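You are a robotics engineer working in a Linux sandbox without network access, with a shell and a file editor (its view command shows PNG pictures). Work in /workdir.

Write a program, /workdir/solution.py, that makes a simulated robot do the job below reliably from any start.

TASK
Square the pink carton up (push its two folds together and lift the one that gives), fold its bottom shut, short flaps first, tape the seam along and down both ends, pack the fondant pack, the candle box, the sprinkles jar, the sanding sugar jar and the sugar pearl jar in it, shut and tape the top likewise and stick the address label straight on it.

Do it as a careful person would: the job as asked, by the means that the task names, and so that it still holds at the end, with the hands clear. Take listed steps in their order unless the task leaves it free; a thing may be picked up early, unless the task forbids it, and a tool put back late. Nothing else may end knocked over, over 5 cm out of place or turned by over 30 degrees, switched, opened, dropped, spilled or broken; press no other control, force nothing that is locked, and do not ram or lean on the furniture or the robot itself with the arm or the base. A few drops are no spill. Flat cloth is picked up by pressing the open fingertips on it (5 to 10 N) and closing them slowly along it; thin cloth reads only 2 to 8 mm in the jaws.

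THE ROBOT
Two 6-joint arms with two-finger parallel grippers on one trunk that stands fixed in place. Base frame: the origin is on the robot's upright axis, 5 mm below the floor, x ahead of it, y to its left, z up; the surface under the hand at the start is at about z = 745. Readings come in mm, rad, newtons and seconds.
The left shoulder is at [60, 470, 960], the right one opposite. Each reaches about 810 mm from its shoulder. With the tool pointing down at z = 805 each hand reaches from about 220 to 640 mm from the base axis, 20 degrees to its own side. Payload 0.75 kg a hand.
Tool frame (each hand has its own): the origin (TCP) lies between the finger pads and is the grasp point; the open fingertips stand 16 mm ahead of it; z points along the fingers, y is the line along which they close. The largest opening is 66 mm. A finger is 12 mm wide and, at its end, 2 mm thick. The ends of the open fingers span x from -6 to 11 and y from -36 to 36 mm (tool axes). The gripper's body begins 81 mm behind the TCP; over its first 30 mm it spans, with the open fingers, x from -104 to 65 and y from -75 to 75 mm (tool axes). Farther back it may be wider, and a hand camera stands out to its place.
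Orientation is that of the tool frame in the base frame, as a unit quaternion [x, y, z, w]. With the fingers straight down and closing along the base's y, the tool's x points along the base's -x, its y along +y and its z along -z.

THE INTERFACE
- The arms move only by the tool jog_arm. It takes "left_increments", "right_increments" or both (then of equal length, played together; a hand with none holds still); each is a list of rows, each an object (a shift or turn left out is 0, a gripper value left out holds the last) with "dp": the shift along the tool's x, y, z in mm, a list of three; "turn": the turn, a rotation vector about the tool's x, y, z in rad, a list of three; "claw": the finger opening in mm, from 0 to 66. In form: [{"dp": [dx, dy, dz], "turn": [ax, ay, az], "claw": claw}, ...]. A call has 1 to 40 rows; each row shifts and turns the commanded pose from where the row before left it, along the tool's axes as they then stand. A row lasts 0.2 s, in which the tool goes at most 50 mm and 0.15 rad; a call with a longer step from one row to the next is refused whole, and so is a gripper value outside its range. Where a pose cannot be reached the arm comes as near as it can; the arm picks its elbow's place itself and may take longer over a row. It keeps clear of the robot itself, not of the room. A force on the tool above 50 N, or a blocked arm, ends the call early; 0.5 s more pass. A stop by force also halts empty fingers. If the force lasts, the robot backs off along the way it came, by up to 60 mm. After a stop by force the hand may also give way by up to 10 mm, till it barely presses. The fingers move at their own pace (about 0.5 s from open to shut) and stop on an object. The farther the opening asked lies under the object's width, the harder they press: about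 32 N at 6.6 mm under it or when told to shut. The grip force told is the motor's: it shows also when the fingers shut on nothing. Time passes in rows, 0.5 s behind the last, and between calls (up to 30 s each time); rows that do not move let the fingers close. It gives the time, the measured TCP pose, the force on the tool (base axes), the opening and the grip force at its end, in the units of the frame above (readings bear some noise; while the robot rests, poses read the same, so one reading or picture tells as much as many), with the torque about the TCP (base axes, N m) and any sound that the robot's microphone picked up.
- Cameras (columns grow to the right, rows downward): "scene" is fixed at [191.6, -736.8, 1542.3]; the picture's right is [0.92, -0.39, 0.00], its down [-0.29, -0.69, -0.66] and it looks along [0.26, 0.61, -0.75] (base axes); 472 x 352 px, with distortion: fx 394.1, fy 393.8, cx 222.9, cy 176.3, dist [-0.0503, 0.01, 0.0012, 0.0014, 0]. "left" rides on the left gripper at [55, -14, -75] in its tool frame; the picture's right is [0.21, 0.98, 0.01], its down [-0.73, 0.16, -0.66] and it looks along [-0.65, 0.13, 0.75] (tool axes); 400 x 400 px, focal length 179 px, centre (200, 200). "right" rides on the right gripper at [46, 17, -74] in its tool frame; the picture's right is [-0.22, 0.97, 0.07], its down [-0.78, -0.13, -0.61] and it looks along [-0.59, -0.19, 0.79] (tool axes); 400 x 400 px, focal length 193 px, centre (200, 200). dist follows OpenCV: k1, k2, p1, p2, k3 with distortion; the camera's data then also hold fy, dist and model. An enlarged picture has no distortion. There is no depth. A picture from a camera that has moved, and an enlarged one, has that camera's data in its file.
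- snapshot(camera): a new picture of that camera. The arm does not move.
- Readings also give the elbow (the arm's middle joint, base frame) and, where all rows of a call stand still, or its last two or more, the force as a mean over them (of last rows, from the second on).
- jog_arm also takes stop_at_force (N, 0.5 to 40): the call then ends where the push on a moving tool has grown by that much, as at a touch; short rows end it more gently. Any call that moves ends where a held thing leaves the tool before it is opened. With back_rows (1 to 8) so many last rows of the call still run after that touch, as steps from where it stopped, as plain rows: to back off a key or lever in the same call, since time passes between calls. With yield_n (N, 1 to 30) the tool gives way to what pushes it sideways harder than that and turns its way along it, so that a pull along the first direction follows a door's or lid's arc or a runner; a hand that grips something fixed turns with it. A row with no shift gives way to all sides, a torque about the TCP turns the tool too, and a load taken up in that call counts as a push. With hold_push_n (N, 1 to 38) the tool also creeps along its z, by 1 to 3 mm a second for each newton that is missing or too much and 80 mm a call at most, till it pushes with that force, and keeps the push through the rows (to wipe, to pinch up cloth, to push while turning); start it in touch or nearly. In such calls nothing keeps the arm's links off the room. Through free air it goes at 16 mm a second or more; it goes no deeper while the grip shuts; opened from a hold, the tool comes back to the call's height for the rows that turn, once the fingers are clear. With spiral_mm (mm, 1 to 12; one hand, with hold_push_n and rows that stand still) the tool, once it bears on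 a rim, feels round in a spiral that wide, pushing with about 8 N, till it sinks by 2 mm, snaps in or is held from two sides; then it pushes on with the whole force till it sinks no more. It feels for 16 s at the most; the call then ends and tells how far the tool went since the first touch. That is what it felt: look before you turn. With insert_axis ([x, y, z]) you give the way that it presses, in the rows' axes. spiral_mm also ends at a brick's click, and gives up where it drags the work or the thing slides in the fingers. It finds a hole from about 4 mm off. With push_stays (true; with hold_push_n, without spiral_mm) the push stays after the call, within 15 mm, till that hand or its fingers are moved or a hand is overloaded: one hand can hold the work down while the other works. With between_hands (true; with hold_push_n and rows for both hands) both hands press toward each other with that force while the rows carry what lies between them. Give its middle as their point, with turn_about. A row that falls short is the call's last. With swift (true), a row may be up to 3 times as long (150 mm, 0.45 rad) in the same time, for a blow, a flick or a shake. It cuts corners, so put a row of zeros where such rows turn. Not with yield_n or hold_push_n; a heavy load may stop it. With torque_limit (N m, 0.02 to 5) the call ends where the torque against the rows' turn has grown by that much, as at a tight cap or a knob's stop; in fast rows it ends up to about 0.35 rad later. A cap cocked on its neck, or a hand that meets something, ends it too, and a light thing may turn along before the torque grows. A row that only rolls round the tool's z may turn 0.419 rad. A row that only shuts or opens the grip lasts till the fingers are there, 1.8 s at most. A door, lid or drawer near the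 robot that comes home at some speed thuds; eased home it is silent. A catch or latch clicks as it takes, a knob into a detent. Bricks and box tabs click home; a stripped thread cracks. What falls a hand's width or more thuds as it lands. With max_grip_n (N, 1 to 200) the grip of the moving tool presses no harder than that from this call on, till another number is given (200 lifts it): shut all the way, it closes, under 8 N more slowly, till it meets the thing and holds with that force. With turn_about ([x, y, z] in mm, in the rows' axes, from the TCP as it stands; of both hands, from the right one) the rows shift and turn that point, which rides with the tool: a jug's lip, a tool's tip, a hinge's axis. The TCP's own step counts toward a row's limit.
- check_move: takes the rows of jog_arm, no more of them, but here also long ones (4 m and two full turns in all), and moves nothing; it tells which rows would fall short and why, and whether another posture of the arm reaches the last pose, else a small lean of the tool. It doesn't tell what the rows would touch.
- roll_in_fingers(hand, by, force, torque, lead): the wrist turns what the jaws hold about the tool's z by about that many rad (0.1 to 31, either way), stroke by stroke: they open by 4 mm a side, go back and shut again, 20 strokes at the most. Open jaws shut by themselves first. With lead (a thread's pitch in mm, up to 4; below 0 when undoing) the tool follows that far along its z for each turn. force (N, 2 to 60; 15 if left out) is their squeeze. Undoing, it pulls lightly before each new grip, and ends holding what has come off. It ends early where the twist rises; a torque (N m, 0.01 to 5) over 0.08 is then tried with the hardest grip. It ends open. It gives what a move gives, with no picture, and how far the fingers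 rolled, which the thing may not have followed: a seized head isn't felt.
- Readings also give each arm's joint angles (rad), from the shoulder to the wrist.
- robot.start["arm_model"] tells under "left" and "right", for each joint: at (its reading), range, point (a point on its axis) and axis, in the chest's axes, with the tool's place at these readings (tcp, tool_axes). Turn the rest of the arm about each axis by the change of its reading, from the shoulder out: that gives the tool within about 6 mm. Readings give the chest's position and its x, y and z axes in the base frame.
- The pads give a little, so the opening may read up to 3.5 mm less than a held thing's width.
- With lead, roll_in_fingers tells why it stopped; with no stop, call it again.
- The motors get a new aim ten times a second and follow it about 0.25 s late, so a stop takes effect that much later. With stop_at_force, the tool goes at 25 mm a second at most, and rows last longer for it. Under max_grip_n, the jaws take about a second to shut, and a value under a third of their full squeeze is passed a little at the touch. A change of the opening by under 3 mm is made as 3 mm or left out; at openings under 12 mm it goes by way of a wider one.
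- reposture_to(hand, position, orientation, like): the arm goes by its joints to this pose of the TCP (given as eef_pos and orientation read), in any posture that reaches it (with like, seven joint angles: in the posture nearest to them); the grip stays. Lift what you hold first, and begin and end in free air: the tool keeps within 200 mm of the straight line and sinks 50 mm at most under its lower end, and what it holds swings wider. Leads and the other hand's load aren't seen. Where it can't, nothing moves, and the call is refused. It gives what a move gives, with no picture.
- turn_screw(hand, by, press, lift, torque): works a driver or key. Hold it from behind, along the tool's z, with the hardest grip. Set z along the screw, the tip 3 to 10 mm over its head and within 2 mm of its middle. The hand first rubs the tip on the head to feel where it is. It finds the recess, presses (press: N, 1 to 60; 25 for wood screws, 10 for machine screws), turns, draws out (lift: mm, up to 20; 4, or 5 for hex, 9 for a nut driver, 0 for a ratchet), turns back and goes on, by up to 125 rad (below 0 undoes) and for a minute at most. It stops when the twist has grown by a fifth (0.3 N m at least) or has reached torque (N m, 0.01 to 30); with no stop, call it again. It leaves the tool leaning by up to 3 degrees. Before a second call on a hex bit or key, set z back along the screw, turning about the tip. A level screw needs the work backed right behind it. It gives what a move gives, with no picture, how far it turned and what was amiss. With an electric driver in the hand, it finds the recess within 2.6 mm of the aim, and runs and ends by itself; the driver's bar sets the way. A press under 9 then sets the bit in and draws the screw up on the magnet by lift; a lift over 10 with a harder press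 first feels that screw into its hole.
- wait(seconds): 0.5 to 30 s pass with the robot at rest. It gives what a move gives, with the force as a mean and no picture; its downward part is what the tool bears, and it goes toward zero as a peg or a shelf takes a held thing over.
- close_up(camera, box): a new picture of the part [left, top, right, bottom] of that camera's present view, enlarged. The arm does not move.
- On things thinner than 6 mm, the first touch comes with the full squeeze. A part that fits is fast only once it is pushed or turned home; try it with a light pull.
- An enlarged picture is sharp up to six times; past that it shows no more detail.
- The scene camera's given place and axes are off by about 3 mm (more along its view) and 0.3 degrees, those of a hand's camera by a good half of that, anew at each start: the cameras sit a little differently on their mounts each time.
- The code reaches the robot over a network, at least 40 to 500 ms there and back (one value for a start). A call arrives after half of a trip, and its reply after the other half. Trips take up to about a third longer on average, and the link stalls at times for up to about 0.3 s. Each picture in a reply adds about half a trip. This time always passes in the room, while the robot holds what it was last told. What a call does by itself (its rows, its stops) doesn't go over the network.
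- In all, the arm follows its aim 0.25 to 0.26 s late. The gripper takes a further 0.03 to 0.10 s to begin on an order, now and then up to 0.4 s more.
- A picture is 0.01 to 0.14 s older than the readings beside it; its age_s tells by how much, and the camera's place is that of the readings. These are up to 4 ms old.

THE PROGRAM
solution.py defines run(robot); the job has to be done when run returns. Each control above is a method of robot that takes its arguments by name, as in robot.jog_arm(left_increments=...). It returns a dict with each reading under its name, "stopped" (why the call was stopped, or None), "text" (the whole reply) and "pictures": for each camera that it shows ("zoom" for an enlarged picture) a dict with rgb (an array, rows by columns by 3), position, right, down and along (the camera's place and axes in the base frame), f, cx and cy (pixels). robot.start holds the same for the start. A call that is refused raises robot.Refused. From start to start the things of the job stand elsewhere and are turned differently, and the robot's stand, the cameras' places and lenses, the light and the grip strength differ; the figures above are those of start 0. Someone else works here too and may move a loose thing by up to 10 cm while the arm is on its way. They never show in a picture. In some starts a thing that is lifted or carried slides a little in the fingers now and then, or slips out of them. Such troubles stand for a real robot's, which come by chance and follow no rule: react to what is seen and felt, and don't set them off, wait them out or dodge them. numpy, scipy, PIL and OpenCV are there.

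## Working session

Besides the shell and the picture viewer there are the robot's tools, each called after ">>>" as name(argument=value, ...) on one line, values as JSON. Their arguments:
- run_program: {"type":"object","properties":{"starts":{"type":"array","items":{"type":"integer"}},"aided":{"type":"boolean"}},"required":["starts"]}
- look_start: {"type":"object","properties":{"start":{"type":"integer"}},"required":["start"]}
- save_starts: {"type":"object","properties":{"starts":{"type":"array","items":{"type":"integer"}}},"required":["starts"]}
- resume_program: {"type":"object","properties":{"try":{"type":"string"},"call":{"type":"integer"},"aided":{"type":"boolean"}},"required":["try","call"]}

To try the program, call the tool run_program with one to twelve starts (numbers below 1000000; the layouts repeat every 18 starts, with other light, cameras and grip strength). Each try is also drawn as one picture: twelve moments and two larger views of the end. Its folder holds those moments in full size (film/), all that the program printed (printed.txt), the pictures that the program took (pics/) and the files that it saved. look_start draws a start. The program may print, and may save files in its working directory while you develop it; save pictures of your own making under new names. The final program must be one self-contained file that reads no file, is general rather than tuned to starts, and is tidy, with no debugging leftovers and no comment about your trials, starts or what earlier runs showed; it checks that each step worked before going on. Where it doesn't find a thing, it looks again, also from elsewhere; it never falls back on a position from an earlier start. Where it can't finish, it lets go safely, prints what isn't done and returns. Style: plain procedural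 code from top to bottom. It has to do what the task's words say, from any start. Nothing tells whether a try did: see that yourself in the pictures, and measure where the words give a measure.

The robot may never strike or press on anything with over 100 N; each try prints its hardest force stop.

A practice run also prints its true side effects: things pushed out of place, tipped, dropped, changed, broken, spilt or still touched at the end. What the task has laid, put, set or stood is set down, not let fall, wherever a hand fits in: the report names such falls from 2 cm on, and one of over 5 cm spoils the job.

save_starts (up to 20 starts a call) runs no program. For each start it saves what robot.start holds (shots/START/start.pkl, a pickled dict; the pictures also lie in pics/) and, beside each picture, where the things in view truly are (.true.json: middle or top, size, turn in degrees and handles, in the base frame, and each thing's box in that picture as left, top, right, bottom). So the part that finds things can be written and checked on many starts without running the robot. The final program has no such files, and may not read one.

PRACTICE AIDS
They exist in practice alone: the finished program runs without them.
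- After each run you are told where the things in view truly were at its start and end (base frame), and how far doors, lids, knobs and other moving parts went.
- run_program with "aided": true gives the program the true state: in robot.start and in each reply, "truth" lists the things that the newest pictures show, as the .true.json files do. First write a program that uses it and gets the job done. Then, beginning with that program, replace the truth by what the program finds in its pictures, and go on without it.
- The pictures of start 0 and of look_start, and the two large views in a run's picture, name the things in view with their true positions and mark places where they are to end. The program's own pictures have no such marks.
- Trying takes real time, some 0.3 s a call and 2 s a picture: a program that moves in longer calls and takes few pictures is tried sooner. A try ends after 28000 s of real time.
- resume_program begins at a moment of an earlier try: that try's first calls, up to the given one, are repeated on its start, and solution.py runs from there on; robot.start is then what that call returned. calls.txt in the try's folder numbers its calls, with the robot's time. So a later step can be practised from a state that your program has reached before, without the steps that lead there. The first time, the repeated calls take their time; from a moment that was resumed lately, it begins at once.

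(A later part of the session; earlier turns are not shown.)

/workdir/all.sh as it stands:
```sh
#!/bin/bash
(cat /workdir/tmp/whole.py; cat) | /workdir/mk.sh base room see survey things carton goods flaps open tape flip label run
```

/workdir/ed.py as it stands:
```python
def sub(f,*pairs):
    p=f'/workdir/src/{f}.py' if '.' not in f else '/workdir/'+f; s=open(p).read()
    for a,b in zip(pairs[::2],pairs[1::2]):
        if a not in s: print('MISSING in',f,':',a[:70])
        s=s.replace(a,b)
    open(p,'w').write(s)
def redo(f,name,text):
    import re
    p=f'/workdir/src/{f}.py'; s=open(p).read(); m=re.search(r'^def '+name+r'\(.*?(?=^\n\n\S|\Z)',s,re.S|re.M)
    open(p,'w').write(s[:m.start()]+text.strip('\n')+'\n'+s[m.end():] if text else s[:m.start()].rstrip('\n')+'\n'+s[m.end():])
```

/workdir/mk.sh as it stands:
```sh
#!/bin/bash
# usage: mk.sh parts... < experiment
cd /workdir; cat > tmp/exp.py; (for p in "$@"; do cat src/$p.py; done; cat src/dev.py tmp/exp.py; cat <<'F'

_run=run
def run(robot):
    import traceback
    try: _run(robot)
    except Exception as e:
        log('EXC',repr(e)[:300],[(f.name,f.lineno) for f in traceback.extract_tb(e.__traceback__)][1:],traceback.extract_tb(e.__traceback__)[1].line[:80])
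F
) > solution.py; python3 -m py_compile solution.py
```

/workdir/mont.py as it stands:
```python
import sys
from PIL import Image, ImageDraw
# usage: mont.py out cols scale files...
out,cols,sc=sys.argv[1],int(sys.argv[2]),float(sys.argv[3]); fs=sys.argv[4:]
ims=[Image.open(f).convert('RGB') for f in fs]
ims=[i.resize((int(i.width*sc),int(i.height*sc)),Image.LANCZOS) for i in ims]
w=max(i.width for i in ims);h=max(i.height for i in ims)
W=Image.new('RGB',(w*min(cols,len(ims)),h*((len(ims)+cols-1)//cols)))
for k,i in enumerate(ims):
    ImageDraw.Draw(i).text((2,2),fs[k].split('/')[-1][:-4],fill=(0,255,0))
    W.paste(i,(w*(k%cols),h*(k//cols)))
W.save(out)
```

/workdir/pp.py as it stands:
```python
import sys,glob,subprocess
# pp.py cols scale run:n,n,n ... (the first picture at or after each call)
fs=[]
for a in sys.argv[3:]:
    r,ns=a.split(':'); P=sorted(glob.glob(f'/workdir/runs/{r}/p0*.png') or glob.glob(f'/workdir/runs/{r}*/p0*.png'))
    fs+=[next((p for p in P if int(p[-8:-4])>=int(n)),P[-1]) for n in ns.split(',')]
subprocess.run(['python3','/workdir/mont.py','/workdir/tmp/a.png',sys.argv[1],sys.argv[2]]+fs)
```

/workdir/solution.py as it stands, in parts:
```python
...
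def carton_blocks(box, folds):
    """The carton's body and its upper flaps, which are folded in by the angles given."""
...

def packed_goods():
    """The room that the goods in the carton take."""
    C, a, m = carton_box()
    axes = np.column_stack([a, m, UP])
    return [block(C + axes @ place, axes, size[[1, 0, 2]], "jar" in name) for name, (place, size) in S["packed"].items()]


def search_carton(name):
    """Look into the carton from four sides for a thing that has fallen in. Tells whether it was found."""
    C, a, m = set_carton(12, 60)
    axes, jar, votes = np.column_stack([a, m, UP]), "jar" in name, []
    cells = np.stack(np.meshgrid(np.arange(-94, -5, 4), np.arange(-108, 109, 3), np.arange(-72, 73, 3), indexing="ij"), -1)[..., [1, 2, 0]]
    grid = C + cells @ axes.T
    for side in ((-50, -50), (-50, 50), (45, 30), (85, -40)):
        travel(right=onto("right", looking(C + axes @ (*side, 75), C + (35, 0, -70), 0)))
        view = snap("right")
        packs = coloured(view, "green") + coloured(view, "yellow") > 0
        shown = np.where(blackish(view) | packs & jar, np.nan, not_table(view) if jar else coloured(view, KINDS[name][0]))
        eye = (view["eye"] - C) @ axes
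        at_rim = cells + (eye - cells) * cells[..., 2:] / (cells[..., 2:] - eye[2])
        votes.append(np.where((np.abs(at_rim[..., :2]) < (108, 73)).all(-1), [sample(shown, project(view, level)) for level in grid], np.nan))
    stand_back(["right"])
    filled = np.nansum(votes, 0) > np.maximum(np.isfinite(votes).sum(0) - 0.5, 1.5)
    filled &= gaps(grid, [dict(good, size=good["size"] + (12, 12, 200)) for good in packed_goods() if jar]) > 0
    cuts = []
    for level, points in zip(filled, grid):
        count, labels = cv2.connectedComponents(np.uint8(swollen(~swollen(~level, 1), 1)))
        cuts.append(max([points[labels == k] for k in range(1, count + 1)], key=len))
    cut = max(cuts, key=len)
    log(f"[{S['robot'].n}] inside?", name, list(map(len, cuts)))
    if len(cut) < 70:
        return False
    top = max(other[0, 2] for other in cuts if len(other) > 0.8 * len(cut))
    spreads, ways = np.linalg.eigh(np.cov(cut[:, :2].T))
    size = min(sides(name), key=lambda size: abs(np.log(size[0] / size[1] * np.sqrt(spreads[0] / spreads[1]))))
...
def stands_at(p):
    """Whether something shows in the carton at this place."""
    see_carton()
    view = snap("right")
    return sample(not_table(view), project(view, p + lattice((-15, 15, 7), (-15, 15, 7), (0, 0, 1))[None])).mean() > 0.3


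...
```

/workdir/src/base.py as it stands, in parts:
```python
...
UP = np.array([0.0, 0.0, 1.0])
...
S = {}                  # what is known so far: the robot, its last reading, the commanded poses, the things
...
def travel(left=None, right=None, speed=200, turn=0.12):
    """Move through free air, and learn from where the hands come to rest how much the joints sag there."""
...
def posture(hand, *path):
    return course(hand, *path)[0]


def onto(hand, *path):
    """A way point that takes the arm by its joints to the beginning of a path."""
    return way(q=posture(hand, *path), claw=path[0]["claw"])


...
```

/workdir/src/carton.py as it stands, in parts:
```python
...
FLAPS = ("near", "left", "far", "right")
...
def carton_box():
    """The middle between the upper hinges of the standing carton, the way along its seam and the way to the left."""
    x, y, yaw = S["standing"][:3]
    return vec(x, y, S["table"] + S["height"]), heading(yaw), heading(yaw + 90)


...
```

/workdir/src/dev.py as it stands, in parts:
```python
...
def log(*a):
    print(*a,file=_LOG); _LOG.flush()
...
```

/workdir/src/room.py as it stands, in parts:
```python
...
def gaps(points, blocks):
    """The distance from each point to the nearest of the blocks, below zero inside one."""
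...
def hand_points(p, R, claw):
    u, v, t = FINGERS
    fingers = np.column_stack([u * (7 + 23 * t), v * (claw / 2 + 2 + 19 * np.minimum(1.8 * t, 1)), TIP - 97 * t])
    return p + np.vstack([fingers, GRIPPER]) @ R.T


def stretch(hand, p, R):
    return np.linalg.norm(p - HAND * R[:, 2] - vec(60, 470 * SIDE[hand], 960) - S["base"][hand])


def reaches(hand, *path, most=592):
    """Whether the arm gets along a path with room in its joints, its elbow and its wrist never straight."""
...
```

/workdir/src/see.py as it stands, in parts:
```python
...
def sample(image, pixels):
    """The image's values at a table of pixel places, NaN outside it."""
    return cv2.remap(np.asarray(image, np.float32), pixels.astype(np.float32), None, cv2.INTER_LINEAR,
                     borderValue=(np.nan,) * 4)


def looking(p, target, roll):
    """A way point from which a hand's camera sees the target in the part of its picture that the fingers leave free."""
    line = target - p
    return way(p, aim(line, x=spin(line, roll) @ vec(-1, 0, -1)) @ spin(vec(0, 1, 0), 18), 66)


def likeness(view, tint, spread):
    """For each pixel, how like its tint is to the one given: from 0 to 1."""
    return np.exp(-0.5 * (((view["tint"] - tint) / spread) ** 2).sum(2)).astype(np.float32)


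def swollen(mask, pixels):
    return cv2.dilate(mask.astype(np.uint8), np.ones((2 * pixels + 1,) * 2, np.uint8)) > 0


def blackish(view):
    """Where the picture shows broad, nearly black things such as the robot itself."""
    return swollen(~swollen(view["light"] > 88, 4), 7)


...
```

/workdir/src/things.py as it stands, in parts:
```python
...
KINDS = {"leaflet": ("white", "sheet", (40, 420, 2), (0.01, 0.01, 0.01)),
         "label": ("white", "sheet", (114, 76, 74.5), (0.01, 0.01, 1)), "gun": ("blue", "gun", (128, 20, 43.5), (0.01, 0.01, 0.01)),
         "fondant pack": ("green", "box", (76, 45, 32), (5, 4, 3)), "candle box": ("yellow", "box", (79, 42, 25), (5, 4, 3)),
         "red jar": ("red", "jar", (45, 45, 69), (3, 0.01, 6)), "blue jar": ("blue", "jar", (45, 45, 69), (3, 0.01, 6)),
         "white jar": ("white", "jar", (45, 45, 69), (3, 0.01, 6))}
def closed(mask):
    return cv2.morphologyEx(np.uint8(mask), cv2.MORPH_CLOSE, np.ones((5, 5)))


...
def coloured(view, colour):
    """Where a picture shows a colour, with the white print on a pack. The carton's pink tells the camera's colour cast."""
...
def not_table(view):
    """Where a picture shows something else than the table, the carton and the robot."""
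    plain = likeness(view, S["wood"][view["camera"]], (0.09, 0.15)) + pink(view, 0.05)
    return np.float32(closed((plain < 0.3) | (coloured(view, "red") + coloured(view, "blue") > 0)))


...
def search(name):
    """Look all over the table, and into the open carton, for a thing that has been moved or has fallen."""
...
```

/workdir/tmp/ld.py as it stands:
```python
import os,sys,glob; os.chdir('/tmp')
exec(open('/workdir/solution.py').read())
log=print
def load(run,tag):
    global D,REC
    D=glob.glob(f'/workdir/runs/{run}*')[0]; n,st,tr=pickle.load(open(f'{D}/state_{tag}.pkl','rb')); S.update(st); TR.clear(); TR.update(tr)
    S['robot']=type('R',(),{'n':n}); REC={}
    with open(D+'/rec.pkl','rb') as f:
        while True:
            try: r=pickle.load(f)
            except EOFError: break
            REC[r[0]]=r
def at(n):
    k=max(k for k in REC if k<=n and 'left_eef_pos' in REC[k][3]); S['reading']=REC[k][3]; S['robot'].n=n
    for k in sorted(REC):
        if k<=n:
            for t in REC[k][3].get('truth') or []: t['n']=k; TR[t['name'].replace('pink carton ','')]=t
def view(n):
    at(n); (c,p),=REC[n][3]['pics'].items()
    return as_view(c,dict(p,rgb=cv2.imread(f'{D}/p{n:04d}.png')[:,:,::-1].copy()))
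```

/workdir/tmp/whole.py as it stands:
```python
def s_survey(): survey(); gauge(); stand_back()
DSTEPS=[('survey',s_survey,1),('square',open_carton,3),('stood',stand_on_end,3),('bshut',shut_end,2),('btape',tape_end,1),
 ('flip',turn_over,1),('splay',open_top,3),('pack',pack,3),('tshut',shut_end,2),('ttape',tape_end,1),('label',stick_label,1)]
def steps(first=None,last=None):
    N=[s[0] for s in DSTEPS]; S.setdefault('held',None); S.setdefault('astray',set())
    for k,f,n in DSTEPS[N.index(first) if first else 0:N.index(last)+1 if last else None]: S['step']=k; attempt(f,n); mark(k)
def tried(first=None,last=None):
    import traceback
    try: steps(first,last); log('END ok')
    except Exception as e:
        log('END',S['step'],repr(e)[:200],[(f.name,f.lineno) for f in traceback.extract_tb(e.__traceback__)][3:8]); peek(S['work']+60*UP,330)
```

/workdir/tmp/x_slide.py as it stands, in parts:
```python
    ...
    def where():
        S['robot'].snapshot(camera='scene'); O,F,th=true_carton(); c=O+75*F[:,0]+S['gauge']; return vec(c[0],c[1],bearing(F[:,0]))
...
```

```bash
cd /workdir && cat > pk.sh <<'E'
grep -v "carton \[\|TRUE\|restate\|MARK\|refused" runs/$1/log.txt | sed 's/ t=[0-9.]*//; s/ M\[[^]]*\]//; s/  */ /g; s/\. / /g; s/\[ /[/g; s/\.\]/]/g; s/, 0, 0, 0.*\]/]/' | grep -v "${2:-zzzz}" | cut -c1-170
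E
sh pk.sh 136_start34 | head -70
```

```text
[343] seen fondant pack [516 291 61] err [-0 -1.4 0.6] sc 0.63 [0.2 0.2] box 0.96 0.00
[344] seen fondant pack [514 289 59] err [-1.9 -2.9 -1.5] sc 0.82 [0.1 0.1] box 0.98 0.01
[347] grip fondant pack | l p[512 288 775] e[-2 0 -3] F[0 0 3] w43.7
shift fondant pack left 80 [324.6 39.7 779 ]
[350] put | l p[324 39 778] e[0 0 0] F[0 0 0] w43.3
[360] seen fondant pack [323 41 74] err [0.2 1.9 -0.4] sc 0.65 [0.1 0.1] box 0.95 0.00
[361] seen fondant pack [324 41 74] err [0.3 1.9 -0.4] sc 0.78 [0.1 0.1] box 1.00 0.00
[364] grip fondant pack | r p[323 37 772] e[0 -3 -5] F[-4 -9 1] w43.3
 [367] heard: thud
SABOTAGE fondant pack 0.93
 fell to [-5.8 11.7 -82.7] 0
[384] inside? fondant pack [471, 456, 448, 422, 386, 349, 328, 310, 276, 237, 204, 182, 143, 103, 77, 20, 20]
 inside fondant pack true [-3.5 7.1 -82.7] tilt 0 yaw 77.0 err [8.3 -0.7 0.3] yaw 81 [70 42 33]
[393] grip fondant pack | r p[420 -209 779] e[-2 1 -2] F[3 1 1] w43.7
 [394] stopped in row 3 (right hand): the held thing left the tool; the commanded pose is now the measured one
[411] inside? fondant pack [357, 366, 368, 359, 352, 344, 325, 301, 265, 225, 193, 164, 134, 105, 73, 30, 15]
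 inside fondant pack true [3.4 7.5 -82.7] tilt 0 yaw 82.0 err [-1.4 -1 0.3] yaw 86 [70 42 33]
[420] grip fondant pack | r p[420 -213 781] e[1 0 -1] F[0 1 3] w44.5
 [421] stopped in row 3 (right hand): the held thing left the tool; the commanded pose is now the measured one
[438] inside? fondant pack [376, 385, 382, 378, 368, 355, 337, 313, 269, 219, 179, 142, 104, 73, 49, 9]
 inside fondant pack true [2.1 -1.7 -82.7] tilt 0 yaw 89.0 err [2.7 -1.5 0.3] yaw 86 [70 42 33]
[447] grip fondant pack | r p[419 -220 780] e[-1 1 -2] F[2 1 1] w43.7
 [449] stopped in row 33 (right hand): the held thing left the tool; the commanded pose is now the measured one
 [450] stopped in row 1 (right hand): the held thing left the tool; the commanded pose is now the measured one
[451] put | r p[411 -224 844] e[0 0 0] F[0 -1 1] w0.0
[468] inside? fondant pack [363, 364, 363, 355, 355, 358, 346, 317, 277, 228, 190, 139, 112, 73, 39, 12]
 inside fondant pack true [-0.4 -15.9 -82.7] tilt 0 yaw -107.0 err [11.2 -2.7 0.3] yaw 72 [70 42 33]
[477] grip fondant pack | r p[420 -234 779] e[-2 1 -2] F[-2 -1 3] w43.3
[480] put | r p[412 -224 784] e[-1 1 -2] F[1 0 0] w43.3
[495] seen candle box [557 25 23] err [3.8 -0.7 3 ] sc 0.79 [0.7 0.2] box 0.45 0.00
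[496] seen candle box [557 25 23] err [3.4 -0.9 3.1] sc 0.73 [0.3 0.1] box 0.99 0.11
[499] grip candle box | l p[557 22 765] e[0 -3 0] F[-8 11 4] w38.2
shift candle box left 54 [312.9 -3.8 766.1]
[502] put | l p[316 -6 768] e[3 -3 3] F[-4 6 4] w38.2
[512] seen candle box [318 -1 78] err [2.1 1.4 2.8] sc 0.69 [0.2 0.2] box 0.93 0.01
[513] seen candle box [316 0 75] err [0.1 2.2 0.1] sc 0.77 [0.1 0.1] box 0.97 0.01
[516] grip candle box | r p[314 0 760] e[-2 -1 -4] F[-3 -6 2] w38.2
SABOTAGE candle box 0.68
 fell to [-53.9 33.9 -83.7] 180
[535] inside? candle box [59, 41, 36, 33, 0, 0, 15, 91, 119, 134, 145, 147, 147, 139, 95, 78, 60, 40, 31]
 inside candle box true [-54 33.2 -83.7] tilt 180 yaw 70.0 err [-5.8 3.8 31.6] yaw 54 [76 38 20]
[545] grip candle box | r p[365 -168 802] e[-1 -1 -3] F[0 0 1] w0.8
[561] inside? candle box [63, 49, 40, 36, 0, 0, 12, 68, 88, 101, 118, 128, 135, 138, 94, 78, 60, 39, 31]
 inside candle box true [-54.1 33.3 -83.7] tilt 180 yaw 70.0 err [-6.3 0.1 31.6] yaw 49 [76 38 20]
[572] grip candle box | r p[364 -171 802] e[-2 -1 -4] F[0 0 2] w0.0
[588] inside? candle box [66, 59, 45, 41, 0, 0, 18, 71, 107, 128, 142, 146, 143, 139, 95, 78, 59, 40, 29]
 inside candle box true [-54 33.5 -83.7] tilt 180 yaw 70.0 err [-6 3.5 31.6] yaw 55 [76 38 20]
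[599] grip candle box | r p[365 -167 803] e[-1 0 -3] F[3 2 1] w0.0
[615] inside? candle box [66, 47, 43, 32, 0, 0, 9, 63, 85, 111, 111, 124, 131, 127, 94, 78, 60, 40, 26]
 inside candle box true [-54 33.2 -83.7] tilt 180 yaw 70.0 err [-7.6 -1 31.6] yaw 58 [76 38 20]
[626] grip candle box | r p[362 -172 802] e[-2 0 -4] F[1 1 2] w0.0
[643] inside? candle box [44, 38, 19, 15, 0, 0, 9, 18, 39, 54, 76, 79, 90, 96, 85, 60, 47, 39, 24, 9]
 inside candle box true [-54 33.6 -83.7] tilt 180 yaw 70.0 err [-10.2 -3.1 35.6] yaw 13 [76 38 20]
[654] grip candle box | r p[360 -173 807] e[-1 1 -2] F[2 2 2] w0.0
[670] inside? candle box [67, 50, 42, 31, 0, 0, 18, 63, 120, 133, 148, 153, 148, 139, 94, 78, 60, 40, 29]
 inside candle box true [-53.9 33.2 -83.7] tilt 180 yaw 70.0 err [-5.2 4.1 31.6] yaw 54 [76 38 20]
[681] grip candle box | r p[363 -168 801] e[-2 -1 -4] F[0 -1 2] w0.0
[697] inside? candle box [64, 56, 40, 34]
 inside candle box true [-54.1 33.5 -83.7] tilt 180 yaw 70.0 err [-5.4 1.5 31.6] yaw 57 [76 38 20]
[708] grip candle box | r p[365 -169 803] e[-1 0 -3] F[3 2 2] w0.0
[724] inside? candle box [66, 63, 45, 31, 9, 9, 21, 99, 116, 134, 144, 151, 149, 139, 96, 77, 60, 40, 31]
 inside candle box true [-54.3 33.3 -83.7] tilt 180 yaw 70.0 err [-5.2 3.9 31.6] yaw 54 [76 38 20]
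[735] grip candle box | r p[364 -167 803] e[-2 0 -3] F[-1 -1 1] w0.0
[751] inside? candle box [63, 53, 39, 36, 0, 0, 18, 72, 112, 133, 147, 148, 144, 142, 96, 79, 60, 40, 28]
 inside candle box true [-54 33.3 -83.7] tilt 180 yaw 70.0 err [-6 3.6 31.6] yaw 55 [76 38 20]
RETRY pack Failed('the candle box could not be packed')
[769] grip candle box | r p[363 -167 802] e[-2 0 -3] F[1 0 1] w0.0
[785] inside? candle box [64, 49, 41, 33]
 inside candle box true [-54.5 33.5 -83.7] tilt 180 yaw 70.0 err [-5.3 3.6 31.6] yaw 54 [76 38 20]
[796] grip candle box | r p[361 -166 803] e[-3 1 -3] F[0 -1 2] w0.0
```

```bash
cd /workdir && python3 - <<'E'
import glob,re,collections
N=collections.Counter(); 
for f in sorted(glob.glob('runs/*/log.txt'),key=lambda f:int(re.search(r'\d+',f)[0])):
    cur=None; out=[]
    for l in open(f):
        m=re.search(r'\[(\d+)\] grip (\w+) .*e\[(.*?)\].* w([\d.]+)',l)
        if m and float(m[4])>20: cur=m; N[m[2]]+=1
        elif cur and 'left the tool' in l:
            n=int(re.search(r'\d+',l)[0])
            if n-int(cur[1])<=3: out.append(f"{cur[2]}@{cur[1]}+{n-int(cur[1])} row {re.search(r'row (.+?) ',l)[1]} ez{cur[3].split()[-1]}")
            cur=None
    if out: print(f[5:-8],out)
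print(N)
E
python3 pp.py 4 1 136_start34:528,530,532,534
```

```text
073_start3 ['fondant@42+1 row 3 ez-3']
116_start5 ['white@520+2 row 3 ez-3']
118_start10 ['red@68+2 row 4 ez0']
127_start12 ['red@364+1 row 3 ez-1']
131_start8 ['red@433+2 row 4 ez-1']
135_start34 ['fondant@365+2 row 16 ez-4']
135_start35 ['fondant@331+1 row 3 ez-5']
135_start10 ['fondant@395+2 row 5 ez-3']
136_start34 ['fondant@393+1 row 3 ez-2', 'fondant@420+1 row 3 ez-1', 'fondant@447+2 row 33 ez-2']
Counter({'red': 85, 'fondant': 84, 'white': 83, 'candle': 82, 'blue': 82})
```

View /workdir/tmp/a.png

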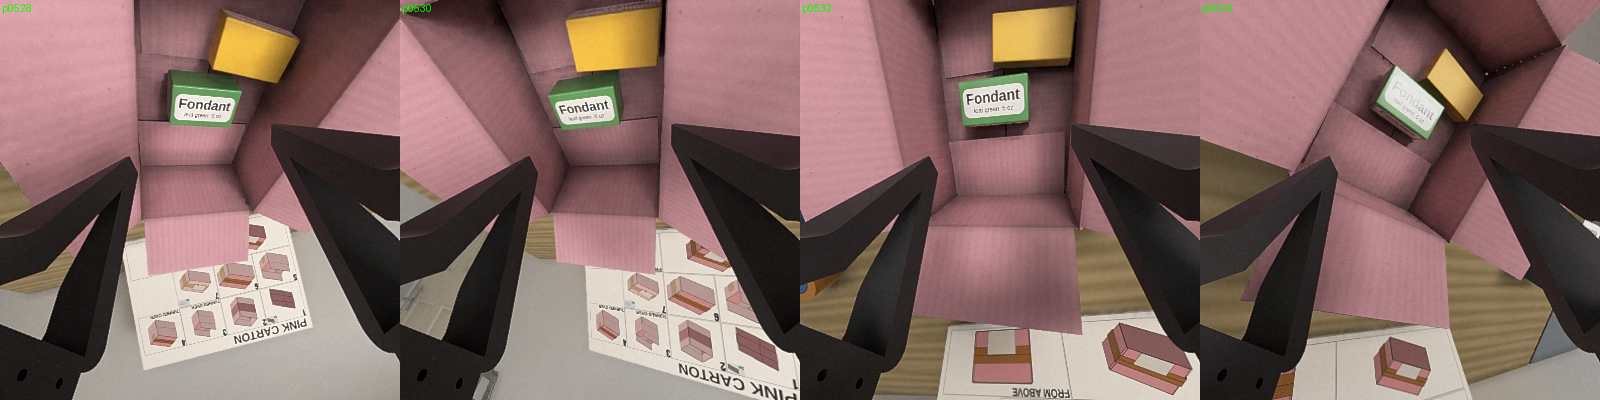

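```bash
cd /workdir && cat > tmp/t1.py <<'E'
exec(open('/workdir/tmp/ld.py').read())
import re
for run in ['136_start34','135_start34','135_start35','135_start10','135_start5','135_start22','135_start24','135_start29','135_start21','131_start1','131_start2','131_start8','131_start15']:
    D=f'/workdir/runs/{run}'; REC={}
    with open(D+'/rec.pkl','rb') as f:
        while True:
            try: r=pickle.load(f)
            except EOFError: break
            REC[r[0]]=r
    for l in open(D+'/log.txt'):
        m=re.search(r'\[(\d+)\] grip (fondant pack|candle box).*\| (\w) .* w([\d.]+)',l)
        if m and float(m[4])>20:
            n=int(m[1]); h={'l':'left','r':'right'}[m[3]]; o=[]
            for k in range(n,n+5):
                d=REC[k][3]; t=[t for t in d.get('truth') or [] if t['name']==m[2]]
                if t and 'left_eef_pos' in d and d[h+'_grip_force']>1: o.append((round(d[h+'_eef_pos'][2]-t[0]['centre'][2]),d[h+'_grip_force'],t[0]['tilt']))
            if m[2][0]=='f': print(run,n,m[2][0],h[0],' '.join(f'{a}/{b}/t{c}' for a,b,c in o))
load('136_start34','fondant')
v=view(532)
for u,w in ((60,250),(350,150),(390,250),(300,160),(30,200),(160,30),(240,100),(290,60),(140,100),(200,150),(200,220)): print(u,w,v['light'][w,u].round(),(100*v['tint'][w,u]).round())
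print(S['pink'])
E
python3 -W ignore tmp/t1.py; grep -rl "dent\|spoil\|crush" runs/*/*.txt | head
```

```text
136_start34 347 f l 14/7.3/t0 14/6.8/t0 16/7.2/t0 16/7.2/t1
136_start34 364 f r 12/4.5/t0 16/4.1/t3 22/4.7/t9
136_start34 393 f r 15/3.8/t0
136_start34 420 f r 17/6.8/t0
136_start34 447 f r 16/4.7/t0 19/4.4/t2 80/18.9/t0
136_start34 477 f r 15/6.3/t0 15/6.0/t1 16/6.6/t1 16/6.7/t1
135_start34 63 f l 15/5.5/t0 15/5.7/t1 13/5.2/t0 13/5.5/t0
135_start34 347 f l 14/6.7/t0 15/5.3/t1 16/5.8/t0 16/5.6/t1
135_start34 365 f r 13/4.3/t0 16/4.6/t2
135_start35 331 f r 8/5.4/t0
135_start35 361 f r 9/5.5/t0 9/5.8/t0 10/5.8/t1 10/6.1/t1
135_start10 395 f l 8/6.1/t0 8/5.9/t1
135_start10 424 f l 9/5.8/t0 8/5.6/t1 20/6.1/t2 18/5.8/t2 18/5.5/t2
135_start10 443 f r 8/6.3/t0 9/5.9/t0 12/6.1/t1 12/6.1/t2
135_start5 350 f l 14/5.4/t0 13/4.9/t0 14/5.1/t0 14/4.9/t0
135_start5 368 f r 10/6.8/t0 10/6.8/t1 10/6.7/t2 11/6.2/t2
135_start22 69 f l 10/7.2/t0 10/6.4/t0 10/6.2/t0 11/6.4/t0
135_start22 379 f l 8/5.8/t0 9/5.1/t4 8/5.0/t4 9/5.1/t4
135_start22 433 f l 11/7.0/t0 11/6.8/t0 11/6.6/t0 11/6.4/t0
135_start22 450 f r 8/5.0/t0 7/5.6/t0 10/5.5/t1 11/5.6/t1
135_start24 451 f l 8/5.0/t0 9/4.3/t1 8/4.6/t1 8/4.7/t1
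135_start24 468 f r 16/6.9/t0 16/7.4/t0 19/6.6/t1 19/6.9/t0
135_start29 366 f l 13/6.6/t0 13/6.6/t1 11/6.7/t1 12/7.0/t1
135_start29 383 f r 14/6.8/t0 14/6.6/t1 15/6.7/t0 14/6.8/t0
135_start21 47 f l 14/6.3/t0 14/6.0/t0 15/6.5/t1 15/6.6/t1
135_start21 506 f l 12/4.0/t0 12/3.4/t1 12/3.1/t1 11/3.3/t1
135_start21 523 f r 15/6.4/t0 15/5.9/t1 15/7.2/t1 14/6.6/t1
131_start1 370 f l 17/5.6/t0 17/5.2/t0 18/5.7/t1 18/6.1/t1
131_start1 387 f r 18/5.9/t0 18/6.2/t1 17/5.9/t0 17/5.9/t0
131_start2 610 f l 11/7.0/t0 10/6.6/t0 10/6.7/t0 10/6.5/t0
131_start2 627 f r 10/6.0/t0 10/6.5/t1 12/5.8/t1 12/7.0/t1
131_start8 58 f l 12/6.5/t0 12/6.8/t1 14/6.5/t1 13/7.2/t0
131_start8 365 f l 12/7.0/t0 13/6.6/t0 21/6.7/t2 21/7.3/t0
131_start8 382 f r 19/6.6/t0 19/6.9/t0 17/6.8/t1 22/6.9/t0
131_start15 366 f l 22/4.1/t0 22/4.3/t1 21/4.0/t2 21/4.2/t2
131_start15 383 f r 12/6.8/t0 12/6.8/t0 11/6.4/t1 12/6.2/t1
60 250 39.0 [15. -3.]
350 150 65.0 [18.  3.]
390 250 51.0 [ 3. -1.]
300 160 45.0 [25.  4.]
30 200 195.0 [30.  3.]
160 30 90.0 [37.  3.]
240 100 104.0 [31.  1.]
290 60 114.0 [45.  1.]
140 100 90.0 [38.  3.]
200 150 178.0 [33.  3.]
200 220 163.0 [37.  4.]
{'scene': array([0.3, 0.1], dtype=float32), 'left': array([0.4, 0.1], dtype=float32), 'right': array([0.3, 0. ], dtype=float32)}
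```

```bash
cd /workdir && cat > tmp/e.py <<'E'
from ed import *
sub('goods','C + (35, 0, -70)','C - (10, 0, 70)',
'''        shown = np.where(blackish(view) | packs & jar, np.nan, not_table(view) if jar else coloured(view, KINDS[name][0]))''',
'''        shown = np.where((view["light"] < 80) | packs & jar, np.nan, not_pink(view) if jar else coloured(view, KINDS[name][0]))''',
'swollen(~swollen(~level, 1), 1)','swollen(~swollen(closed(level) == 0, 2), 2)',
'return sample(not_table(view), project','return sample(not_pink(view), project',
'''def packed_goods():''','''def not_pink(view):
    return closed(likeness(view, S["pink"][view["camera"]] + (0.05, 0), (0.17, 0.08)) < 0.3)


def packed_goods():''')
E
PYTHONPATH=. python3 tmp/e.py; echo "def run(robot): dev_from(robot,'135_start','splay'); GRIP_FORCE.update({'fondant pack':16,'candle box':16}); sabotage(S['robot'].n,GRIP_FORCE); tried('pack','pack')" | ./all.sh
```

```text
(no output)
```

>>> resume_program(try="135_start34", call=327, aided=true)

```text
start 34: the program ran to its end; ended at 762 s after 118 calls; force stops 0; side effects: order fondant was dropped, not set down; fondant pack was let fall 16 cm into its place; picture: runs/137_start34/film.png
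truly, at the start (base frame, mm): pink carton middle [411.0, -195.0, 749.0], turned -95.0 degrees; fondant pack middle [431.0, 40.0, 764.0], turned -167.0 degrees; pink carton inside top [367.0, -191.0, 826.0], turned -95.0 degrees; candle box middle [553.0, 25.0, 759.0], turned 20.0 degrees; sprinkles jar middle [324.0, 0.0, 781.0], turned 46.0 degrees; sanding sugar jar middle [340.0, 153.0, 781.0], turned -125.0 degrees; sugar pearl jar middle [424.0, 273.0, 781.0], turned -120.0 degrees; address label middle [548.0, 162.0, 822.0], turned -95.0 degrees; pink carton left wall middle [414.0, -160.0, 755.0], turned to 2.0 degrees (shut 90.0, open 0.0); pink carton left bottom flap middle [330.0, -152.0, 755.0], turned to 0.0 degrees (shut 90.0, open 0.0); pink carton front bottom flap middle [323.0, -187.0, 749.0], turned to 0.0 degrees (shut 90.0, open 0.0); pink carton left top flap middle [499.0, -167.0, 755.0], turned to 0.0 degrees (shut 90.0, open 0.0); pink carton front top flap middle [500.0, -203.0, 749.0], turned to 0.0 degrees (shut 90.0, open 0.0); pink carton back wall middle [398.0, -344.0, 758.0], turned to 178.0 degrees (shut 90.0, open 0.0); pink carton back bottom flap middle [309.0, -336.0, 758.0], turned to 0.0 degrees (shut 90.0, open 0.0); pink carton back top flap middle [486.0, -352.0, 758.0], turned to 0.0 degrees (shut 90.0, open 0.0)
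truly, at the end (base frame, mm): pink carton middle [397.0, -297.0, 800.0], turned 165.0 degrees; fondant pack middle [413.0, -208.0, 768.0], turned 76.0 degrees; pink carton inside top [416.0, -223.0, 755.0], turned 165.0 degrees; candle box middle [553.0, 25.0, 759.0], turned 20.0 degrees; sprinkles jar middle [324.0, 245.0, 781.0], turned 77.0 degrees; sanding sugar jar middle [340.0, 153.0, 781.0], turned -125.0 degrees; sugar pearl jar middle [424.0, 273.0, 781.0], turned -120.0 degrees; address label middle [548.0, 162.0, 822.0], turned -95.0 degrees; pink carton front top flap middle [389.0, -325.0, 875.0], turned to -50.3 degrees (shut 90.0, open 0.0); pink carton right top flap middle [275.0, -188.0, 870.0], turned to -51.7 degrees (shut 90.0, open 0.0); pink carton right wall middle [305.0, -194.0, 800.0], turned to 87.5 degrees (shut 90.0, open 0.0); pink carton front bottom flap middle [406.0, -260.0, 749.0], turned to 89.9 degrees (shut 90.0, open 0.0); pink carton right bottom flap middle [342.0, -202.0, 753.0], turned to 89.7 degrees (shut 90.0, open 0.0); pink carton left top flap middle [548.0, -256.0, 873.0], turned to -46.6 degrees (shut 90.0, open 0.0); pink carton back top flap middle [437.0, -116.0, 871.0], turned to -57.5 degrees (shut 90.0, open 0.0); pink carton back wall middle [429.0, -147.0, 799.0], turned to 92.5 degrees (shut 90.0, open 0.0)
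truly, parts that move: pink carton left wall turns from 90 (shut) to 0 (open) degrees: 2 at the start, 2 to 87.5 on the way, 87.5 at the end; pink carton left bottom flap turns from 90 (shut) to 0 (open) degrees: 0 at the start, 0 to 89.9 on the way, 89.7 at the end; pink carton front bottom flap turns from 90 (shut) to 0 (open) degrees: 0 at the start, 0 to 90.2 on the way, 89.9 at the end; pink carton left top flap turns from 90 (shut) to 0 (open) degrees: 0 at the start, -46.9 to 0 on the way, -46.6 at the end; pink carton front top flap turns from 90 (shut) to 0 (open) degrees: 0 at the start, -51.5 to 0 on the way, -50.3 at the end; pink carton back wall turns from 90 (shut) to 0 (open) degrees: 178 at the start, 92.5 to 178 on the way, 92.5 at the end; pink carton back bottom flap turns from 90 (shut) to 0 (open) degrees: 0 at the start, 0 to 90.2 on the way, 89.9 at the end; pink carton back top flap turns from 90 (shut) to 0 (open) degrees: 0 at the start, -58.3 to 0 on the way, -57.5 at the end
```

```bash
cd /workdir && sh pk.sh 137_start34 "seen fon\|seen can" | head -90
```

```text
[347] grip fondant pack | l p[514 288 775] e[0 -1 -3] F[5 -1 3] w43.7
shift fondant pack left 80 [324.6 39.7 779 ]
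[350] put | l p[325 39 777] e[0 0 -1] F[0 -1 0] w43.3
[364] grip fondant pack | r p[323 36 771] e[0 -5 -6] F[1 2 3] w43.3
 [367] heard: thud
SABOTAGE fondant pack 0.93
 fell to [-4.5 28.3 -82.7] 0
RETRY pack Failed('the right arm does not reach [465 -204 924]')
RETRY pack Failed('the right arm does not reach [465 -204 924]')
RETRY pack Failed('the right arm does not reach [465 -204 924]')
END pack Failed('the right arm does not reach [465 -204 924]') [('pack', 1296), ('pack_one', 1281), ('pick', 1090), ('look_for', 876), ('search', 884)]
```

```bash
cd /workdir && cat > tmp/e.py <<'E'
from ed import *
sub('goods','''    for side in ((-50, -50), (-50, 50), (45, 30), (85, -40)):
        travel(right=onto("right", looking(C + axes @ (*side, 75), C - (10, 0, 70), 0)))''',
'''    for s, t in ((-60, -50), (-60, 50), (40, 35), (70, -40)):
        travel(right=onto("right", looking(C + axes @ (s, t, 75), C + axes @ (max(s, -25), 0, -70), 0)))''')
E
PYTHONPATH=. python3 tmp/e.py; echo "def run(robot): dev_from(robot,'135_start','splay'); GRIP_FORCE.update({'fondant pack':16,'candle box':16}); sabotage(S['robot'].n,GRIP_FORCE); tried('pack','pack')" | ./all.sh;  cat > tmp/t1.py <<'E'
exec(open('/workdir/tmp/ld.py').read())
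for run in glob.glob('/workdir/runs/13[15]*/state_splay.pkl'):
    S.update(pickle.load(open(run,'rb'))[1]); S['standing'][:2]=S['work'][:2]-(-9,51); C,a,m=carton_box(); axes=np.column_stack([a,m,UP]); o=[]
    for s, t in ((-60, -50), (-60, 50), (40, 35), (70, -40)):
        w=looking(C + axes @ (s, t, 75), C + axes @ (max(s, -25), 0, -70), 0); o+=[int(reaches('right',w)),round(stretch('right',w['p'],w['R'])),round(posture('right',w)[4],1)]
    print(*o)
for s, t in ((-60, -50), (-60, 50), (40, 35), (70, -40)):
        w=looking(C + axes @ (s, t, 75), C + axes @ (max(s, -25), 0, -70), 0); print((w['p']+w['R']@(46,17,-74)-C)@axes,gaps(hand_points(w['p'],w['R'],66),carton_blocks((C,a,m),dict(zip(FLAPS,S['standing'][4:])))).min().round())
E
python3 -W ignore tmp/t1.py
```

```text
1 387 1.0 1 540 1.7 0 597 2.0 1 525 1.5
1 390 1.0 1 545 1.7 0 600 2.1 1 525 1.5
1 380 1.0 1 535 1.7 1 590 2.0 1 517 1.5
1 381 1.0 1 535 1.7 0 593 2.0 1 521 1.5
1 375 1.0 1 531 1.7 1 587 1.9 1 514 1.5
1 334 1.0 1 486 1.5 1 539 1.7 1 470 1.4
1 376 1.0 1 532 1.7 1 587 1.9 1 513 1.5
1 334 1.0 1 487 1.5 1 539 1.7 1 470 1.4
1 378 1.0 1 532 1.6 1 590 2.0 1 519 1.5
1 379 1.0 1 533 1.7 1 591 2.0 1 518 1.5
1 380 1.0 1 533 1.7 1 590 2.0 1 520 1.5
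1 380 1.0 1 535 1.7 0 592 2.0 1 520 1.5
1 384 1.0 1 536 1.7 0 594 2.0 1 523 1.5
1 379 1.0 1 529 1.6 1 589 2.0 1 522 1.5
1 379 1.0 1 534 1.7 1 590 2.0 1 517 1.5
[-104.5  -69.6  149.3] 35.0
[-98.   92.8 142.8] 35.0
[ 18.8  71.  153.3] 43.0
[ 43.6 -57.6 157.9] 40.0
```

```bash
cd /workdir && sed -i 's/(40, 35), (70, -40))/(25, 28), (80, -35))/' src/goods.py && echo "def run(robot): dev_from(robot,'135_start','splay'); GRIP_FORCE.update({'fondant pack':16,'candle box':16}); sabotage(S['robot'].n,GRIP_FORCE); tried('pack','pack')" | ./all.sh
```

```text
(no output)
```

>>> resume_program(try="135_start34", call=327, aided=true)

```text
start 34: the program ran to its end; ended at 3173 s after 1679 calls; force stops 0; side effects: order candles broken; order fondant was dropped, not set down; order candles was dropped, not set down; order sprinkles was dropped, not set down; fondant pack was let fall 16 cm into its place; candle box was let fall 15 cm into its place; picture: runs/138_start34/film.png
truly, at the start (base frame, mm): pink carton middle [411.0, -195.0, 749.0], turned -95.0 degrees; fondant pack middle [431.0, 40.0, 764.0], turned -167.0 degrees; pink carton inside top [367.0, -191.0, 826.0], turned -95.0 degrees; candle box middle [553.0, 25.0, 759.0], turned 20.0 degrees; sprinkles jar middle [324.0, 0.0, 781.0], turned 46.0 degrees; sanding sugar jar middle [340.0, 153.0, 781.0], turned -125.0 degrees; sugar pearl jar middle [424.0, 273.0, 781.0], turned -120.0 degrees; address label middle [548.0, 162.0, 822.0], turned -95.0 degrees; pink carton left wall middle [414.0, -160.0, 755.0], turned to 2.0 degrees (shut 90.0, open 0.0); pink carton left bottom flap middle [330.0, -152.0, 755.0], turned to 0.0 degrees (shut 90.0, open 0.0); pink carton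 front bottom flap middle [323.0, -187.0, 749.0], turned to 0.0 degrees (shut 90.0, open 0.0); pink carton left top flap middle [499.0, -167.0, 755.0], turned to 0.0 degrees (shut 90.0, open 0.0); pink carton front top flap middle [500.0, -203.0, 749.0], turned to 0.0 degrees (shut 90.0, open 0.0); pink carton back wall middle [398.0, -344.0, 758.0], turned to 178.0 degrees (shut 90.0, open 0.0); pink carton back bottom flap middle [309.0, -336.0, 758.0], turned to 0.0 degrees (shut 90.0, open 0.0); pink carton back top flap middle [486.0, -352.0, 758.0], turned to 0.0 degrees (shut 90.0, open 0.0)
truly, at the end (base frame, mm): pink carton middle [397.0, -299.0, 799.0], turned 165.0 degrees; fondant pack middle [409.0, -257.0, 768.0], turned 78.0 degrees; pink carton inside top [416.0, -224.0, 755.0], turned 165.0 degrees; candle box middle [360.0, -231.0, 766.0], turned 91.0 degrees; sprinkles jar middle [464.0, -290.0, 788.0], turned -77.0 degrees; sanding sugar jar middle [320.0, 24.0, 781.0], turned 85.0 degrees; sugar pearl jar middle [424.0, 273.0, 781.0], turned -120.0 degrees; address label middle [548.0, 162.0, 822.0], turned -95.0 degrees; pink carton front top flap middle [389.0, -327.0, 874.0], turned to -50.4 degrees (shut 90.0, open 0.0); pink carton right top flap middle [276.0, -189.0, 870.0], turned to -51.3 degrees (shut 90.0, open 0.0); pink carton right wall middle [305.0, -195.0, 800.0], turned to 87.5 degrees (shut 90.0, open 0.0); pink carton front bottom flap middle [406.0, -262.0, 749.0], turned to 89.9 degrees (shut 90.0, open 0.0); pink carton right bottom flap middle [342.0, -203.0, 753.0], turned to 89.7 degrees (shut 90.0, open 0.0); pink carton left top flap middle [549.0, -258.0, 872.0], turned to -46.9 degrees (shut 90.0, open 0.0);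 pink carton back top flap middle [438.0, -118.0, 871.0], turned to -57.3 degrees (shut 90.0, open 0.0); pink carton back wall middle [430.0, -149.0, 800.0], turned to 92.5 degrees (shut 90.0, open 0.0)
truly, parts that move: pink carton left wall turns from 90 (shut) to 0 (open) degrees: 2 at the start, 2 to 87.5 on the way, 87.5 at the end; pink carton left bottom flap turns from 90 (shut) to 0 (open) degrees: 0 at the start, 0 to 89.9 on the way, 89.7 at the end; pink carton front bottom flap turns from 90 (shut) to 0 (open) degrees: 0 at the start, 0 to 90.2 on the way, 89.9 at the end; pink carton left top flap turns from 90 (shut) to 0 (open) degrees: 0 at the start, -61.1 to 0 on the way, -46.9 at the end; pink carton front top flap turns from 90 (shut) to 0 (open) degrees: 0 at the start, -65.5 to 0 on the way, -50.4 at the end; pink carton back wall turns from 90 (shut) to 0 (open) degrees: 178 at the start, 92.5 to 178 on the way, 92.5 at the end; pink carton back bottom flap turns from 90 (shut) to 0 (open) degrees: 0 at the start, 0 to 90.2 on the way, 89.9 at the end; pink carton back top flap turns from 90 (shut) to 0 (open) degrees: 0 at the start, -58.5 to 0 on the way, -57.3 at the end
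```

```bash
cd /workdir && sh pk.sh 138_start34 "seen fon\|seen can" | head -90
```

```text
[349] grip fondant pack | l p[513 288 775] e[-1 0 -3] F[0 0 3] w43.7
shift fondant pack left 80 [324.6 39.7 779 ]
[352] put | l p[324 39 777] e[0 0 -1] F[0 -1 0] w43.3
[367] grip fondant pack | r p[323 36 772] e[0 -4 -6] F[7 14 4] w43.3
 [370] heard: thud
SABOTAGE fondant pack 0.93
 fell to [-10.7 13.8 -82.7] 0
[386] inside? fondant pack [462, 465, 456, 435, 420, 385, 339, 320, 289, 250, 217, 191, 163, 137, 112, 83, 30]
 inside fondant pack true [-8.3 12.5 -82.7] tilt 0 yaw 89.0 err [6.2 1 0.3] yaw -87 [70 42 33]
[395] grip fondant pack | r p[416 -206 780] e[-1 1 -2] F[2 1 5] w43.3
[398] put | r p[413 -229 785] e[-1 0 -1] F[0 1 0] w43.3
 [418] heard: crack
[418] grip candle box | l p[559 23 765] e[2 -2 0] F[-2 3 3] w31.2
shift candle box left 62 [293.6 1.4 766.1]
[421] put | l p[297 -1 768] e[4 -3 3] F[-3 5 5] w30.0
[435] grip candle box | r p[298 4 763] e[0 0 -1] F[-4 -8 3] w29.6
SABOTAGE candle box 0.68
 fell to [-54.4 -2.2 -80.7] 90
[454] inside? candle box [204, 206, 220, 210, 207, 193, 198, 198, 177, 163, 146, 126, 110, 98, 80, 74, 60, 40, 25]
 inside candle box true [-54.1 -2.6 -80.7] tilt 90 yaw 81.0 err [5.3 -4.5 0.3] yaw 80 [76 22 37]
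[464] grip candle box | r p[375 -212 794] e[7 3 9] F[1 2 16] w0.0
[480] inside? candle box [0]
[504] grip candle box | r p[410 -212 798] e[10 5 17] F[0 0 22] w0.0
[527] inside? candle box [0]
[551] grip candle box | r p[407 -216 798] e[12 4 17] F[-2 -1 23] w0.0
[575] inside? candle box [0]
[599] grip candle box | r p[405 -215 798] e[9 6 17] F[0 0 20] w0.0
[622] inside? candle box [0, 0, 35, 30, 35, 30, 40]
[646] grip candle box | r p[406 -220 798] e[11 4 17] F[1 0 23] w0.0
[670] inside? candle box [0]
[694] grip candle box | r p[408 -215 798] e[12 4 17] F[-3 -2 21] w0.0
[717] inside? candle box [0]
[741] grip candle box | r p[404 -213 798] e[11 5 17] F[-1 -2 22] w0.0
[764] inside? candle box [0]
[788] grip candle box | r p[406 -211 798] e[10 6 17] F[1 0 24] w0.0
[811] inside? candle box [0]
RETRY pack Failed('the candle box could not be packed')
[842] grip candle box | r p[403 -217 798] e[12 3 17] F[4 1 25] w0.0
[865] inside? candle box [0]
[889] grip candle box | r p[406 -212 798] e[9 5 17] F[0 0 22] w0.0
[913] inside? candle box [0]
[937] grip candle box | r p[407 -218 798] e[12 3 17] F[-1 -2 21] w0.0
[960] inside? candle box [60, 55, 45, 67, 45, 46, 40, 41, 25, 25]
[986] grip candle box | r p[403 -218 798] e[13 2 17] F[2 0 23] w0.0
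[1010] inside? candle box [0]
[1035] grip candle box | r p[406 -213 798] e[12 4 17] F[4 2 22] w0.0
[1059] inside? candle box [85, 75, 86, 101, 94, 107, 81, 45]
 inside candle box true [-22.7 2.5 -85.7] tilt 90 yaw 77.0 err [0.8 -15.5 1.6] yaw 67 [76 38 20]
[1070] grip candle box | r p[409 -227 798] e[14 5 25] F[-2 -4 37] w0.0
[1093] inside? candle box [30, 25]
[1117] grip candle box | r p[403 -216 798] e[12 2 17] F[2 0 22] w0.0
[1141] inside? candle box [30, 35]
[1165] grip candle box | r p[401 -211 798] e[10 5 17] F[3 0 24] w0.0
[1189] inside? candle box [30, 30]
[1213] grip candle box | r p[406 -211 798] e[11 4 17] F[0 0 20] w0.0
[1236] inside? candle box [41, 35]
[1260] grip candle box | r p[406 -211 798] e[10 6 17] F[-2 -2 21] w0.0
[1283] inside? candle box [47, 30]
RETRY pack Failed('the candle box could not be packed')
[1314] grip candle box | r p[407 -212 798] e[13 4 17] F[-1 -1 21] w0.0
[1338] inside? candle box [48, 35]
[1362] grip candle box | r p[407 -211 798] e[12 4 17] F[1 0 21] w0.0
[1386] inside? candle box [48, 53]
[1410] grip candle box | r p[404 -208 798] e[10 5 17] F[3 1 20] w0.0
[1434] inside? candle box [51, 45]
[1458] grip candle box | r p[407 -215 798] e[12 3 17] F[3 0 24] w0.0
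[1481] inside? candle box [53, 57, 35]
[1505] grip candle box | r p[407 -206 798] e[11 5 17] F[2 1 24] w0.0
[1529] inside? candle box [58, 57]
[1554] grip candle box | r p[407 -212 798] e[12 3 17] F[1 0 23] w0.0
[1578] inside? candle box [63, 50, 40]
[1604] grip candle box | r p[394 -209 780] e[-2 3 -1] F[-3 -2 2] w23.0
shift candle box right 80 [324.6 39.7 782.7]
[1608] put | r p[321 37 779] e[-3 -2 -3] F[0 2 2] w23.0
[1623] grip candle box | r p[318 29 780] e[0 -2 -1] F[0 -2 2] w22.6
[1626] put | r p[411 -239 822] e[1 -1 0] F[2 0 3] w22.6
[1641] seen red jar [325 245 -90] err [0.4 -1.3 0 ] sc 0.80 [0.1 0.1] jar 0.91 0.00
[1644] grip red jar | l p[325 245 806] e[0 1 -2] F[1 0 2] w46.8
shift red jar left 87 [359.3 14.8 809.2]
[1647] put | l p[359 14 807] e[0 0 -1] F[1 -1 2] w46.8
[1658] seen red jar [361 18 -90] err [2.2 0.1 0 ] sc 0.75 [0.1 0.1] jar 0.87 0.00
[1661] grip red jar | r p[359 15 801] e[-2 -2 -7] F[-6 -13 1] w46.8
 [1664] heard: thud
SABOTAGE red jar 0.9
 fell to [74.9 -16.4 -72.7] 89
[1680] inside? red jar [346, 354, 363, 380, 377, 383, 363, 369, 369, 336, 312, 283, 223, 179, 143, 110, 76]
 inside red jar true [72.3 -16.8 -72.7] tilt 89 yaw -109.0 err [0.5 -1.3 -2.9] yaw 156 [69 48 47]
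[1690] grip red jar | r p[470 -257 781] e[2 2 4] F[-2 0 11] w46.4
shift red jar right 18 [339.9 36.6 774.3]
[1693] put | r p[339 35 774] e[-1 -1 1] F[-4 -6 7] w46.4
```

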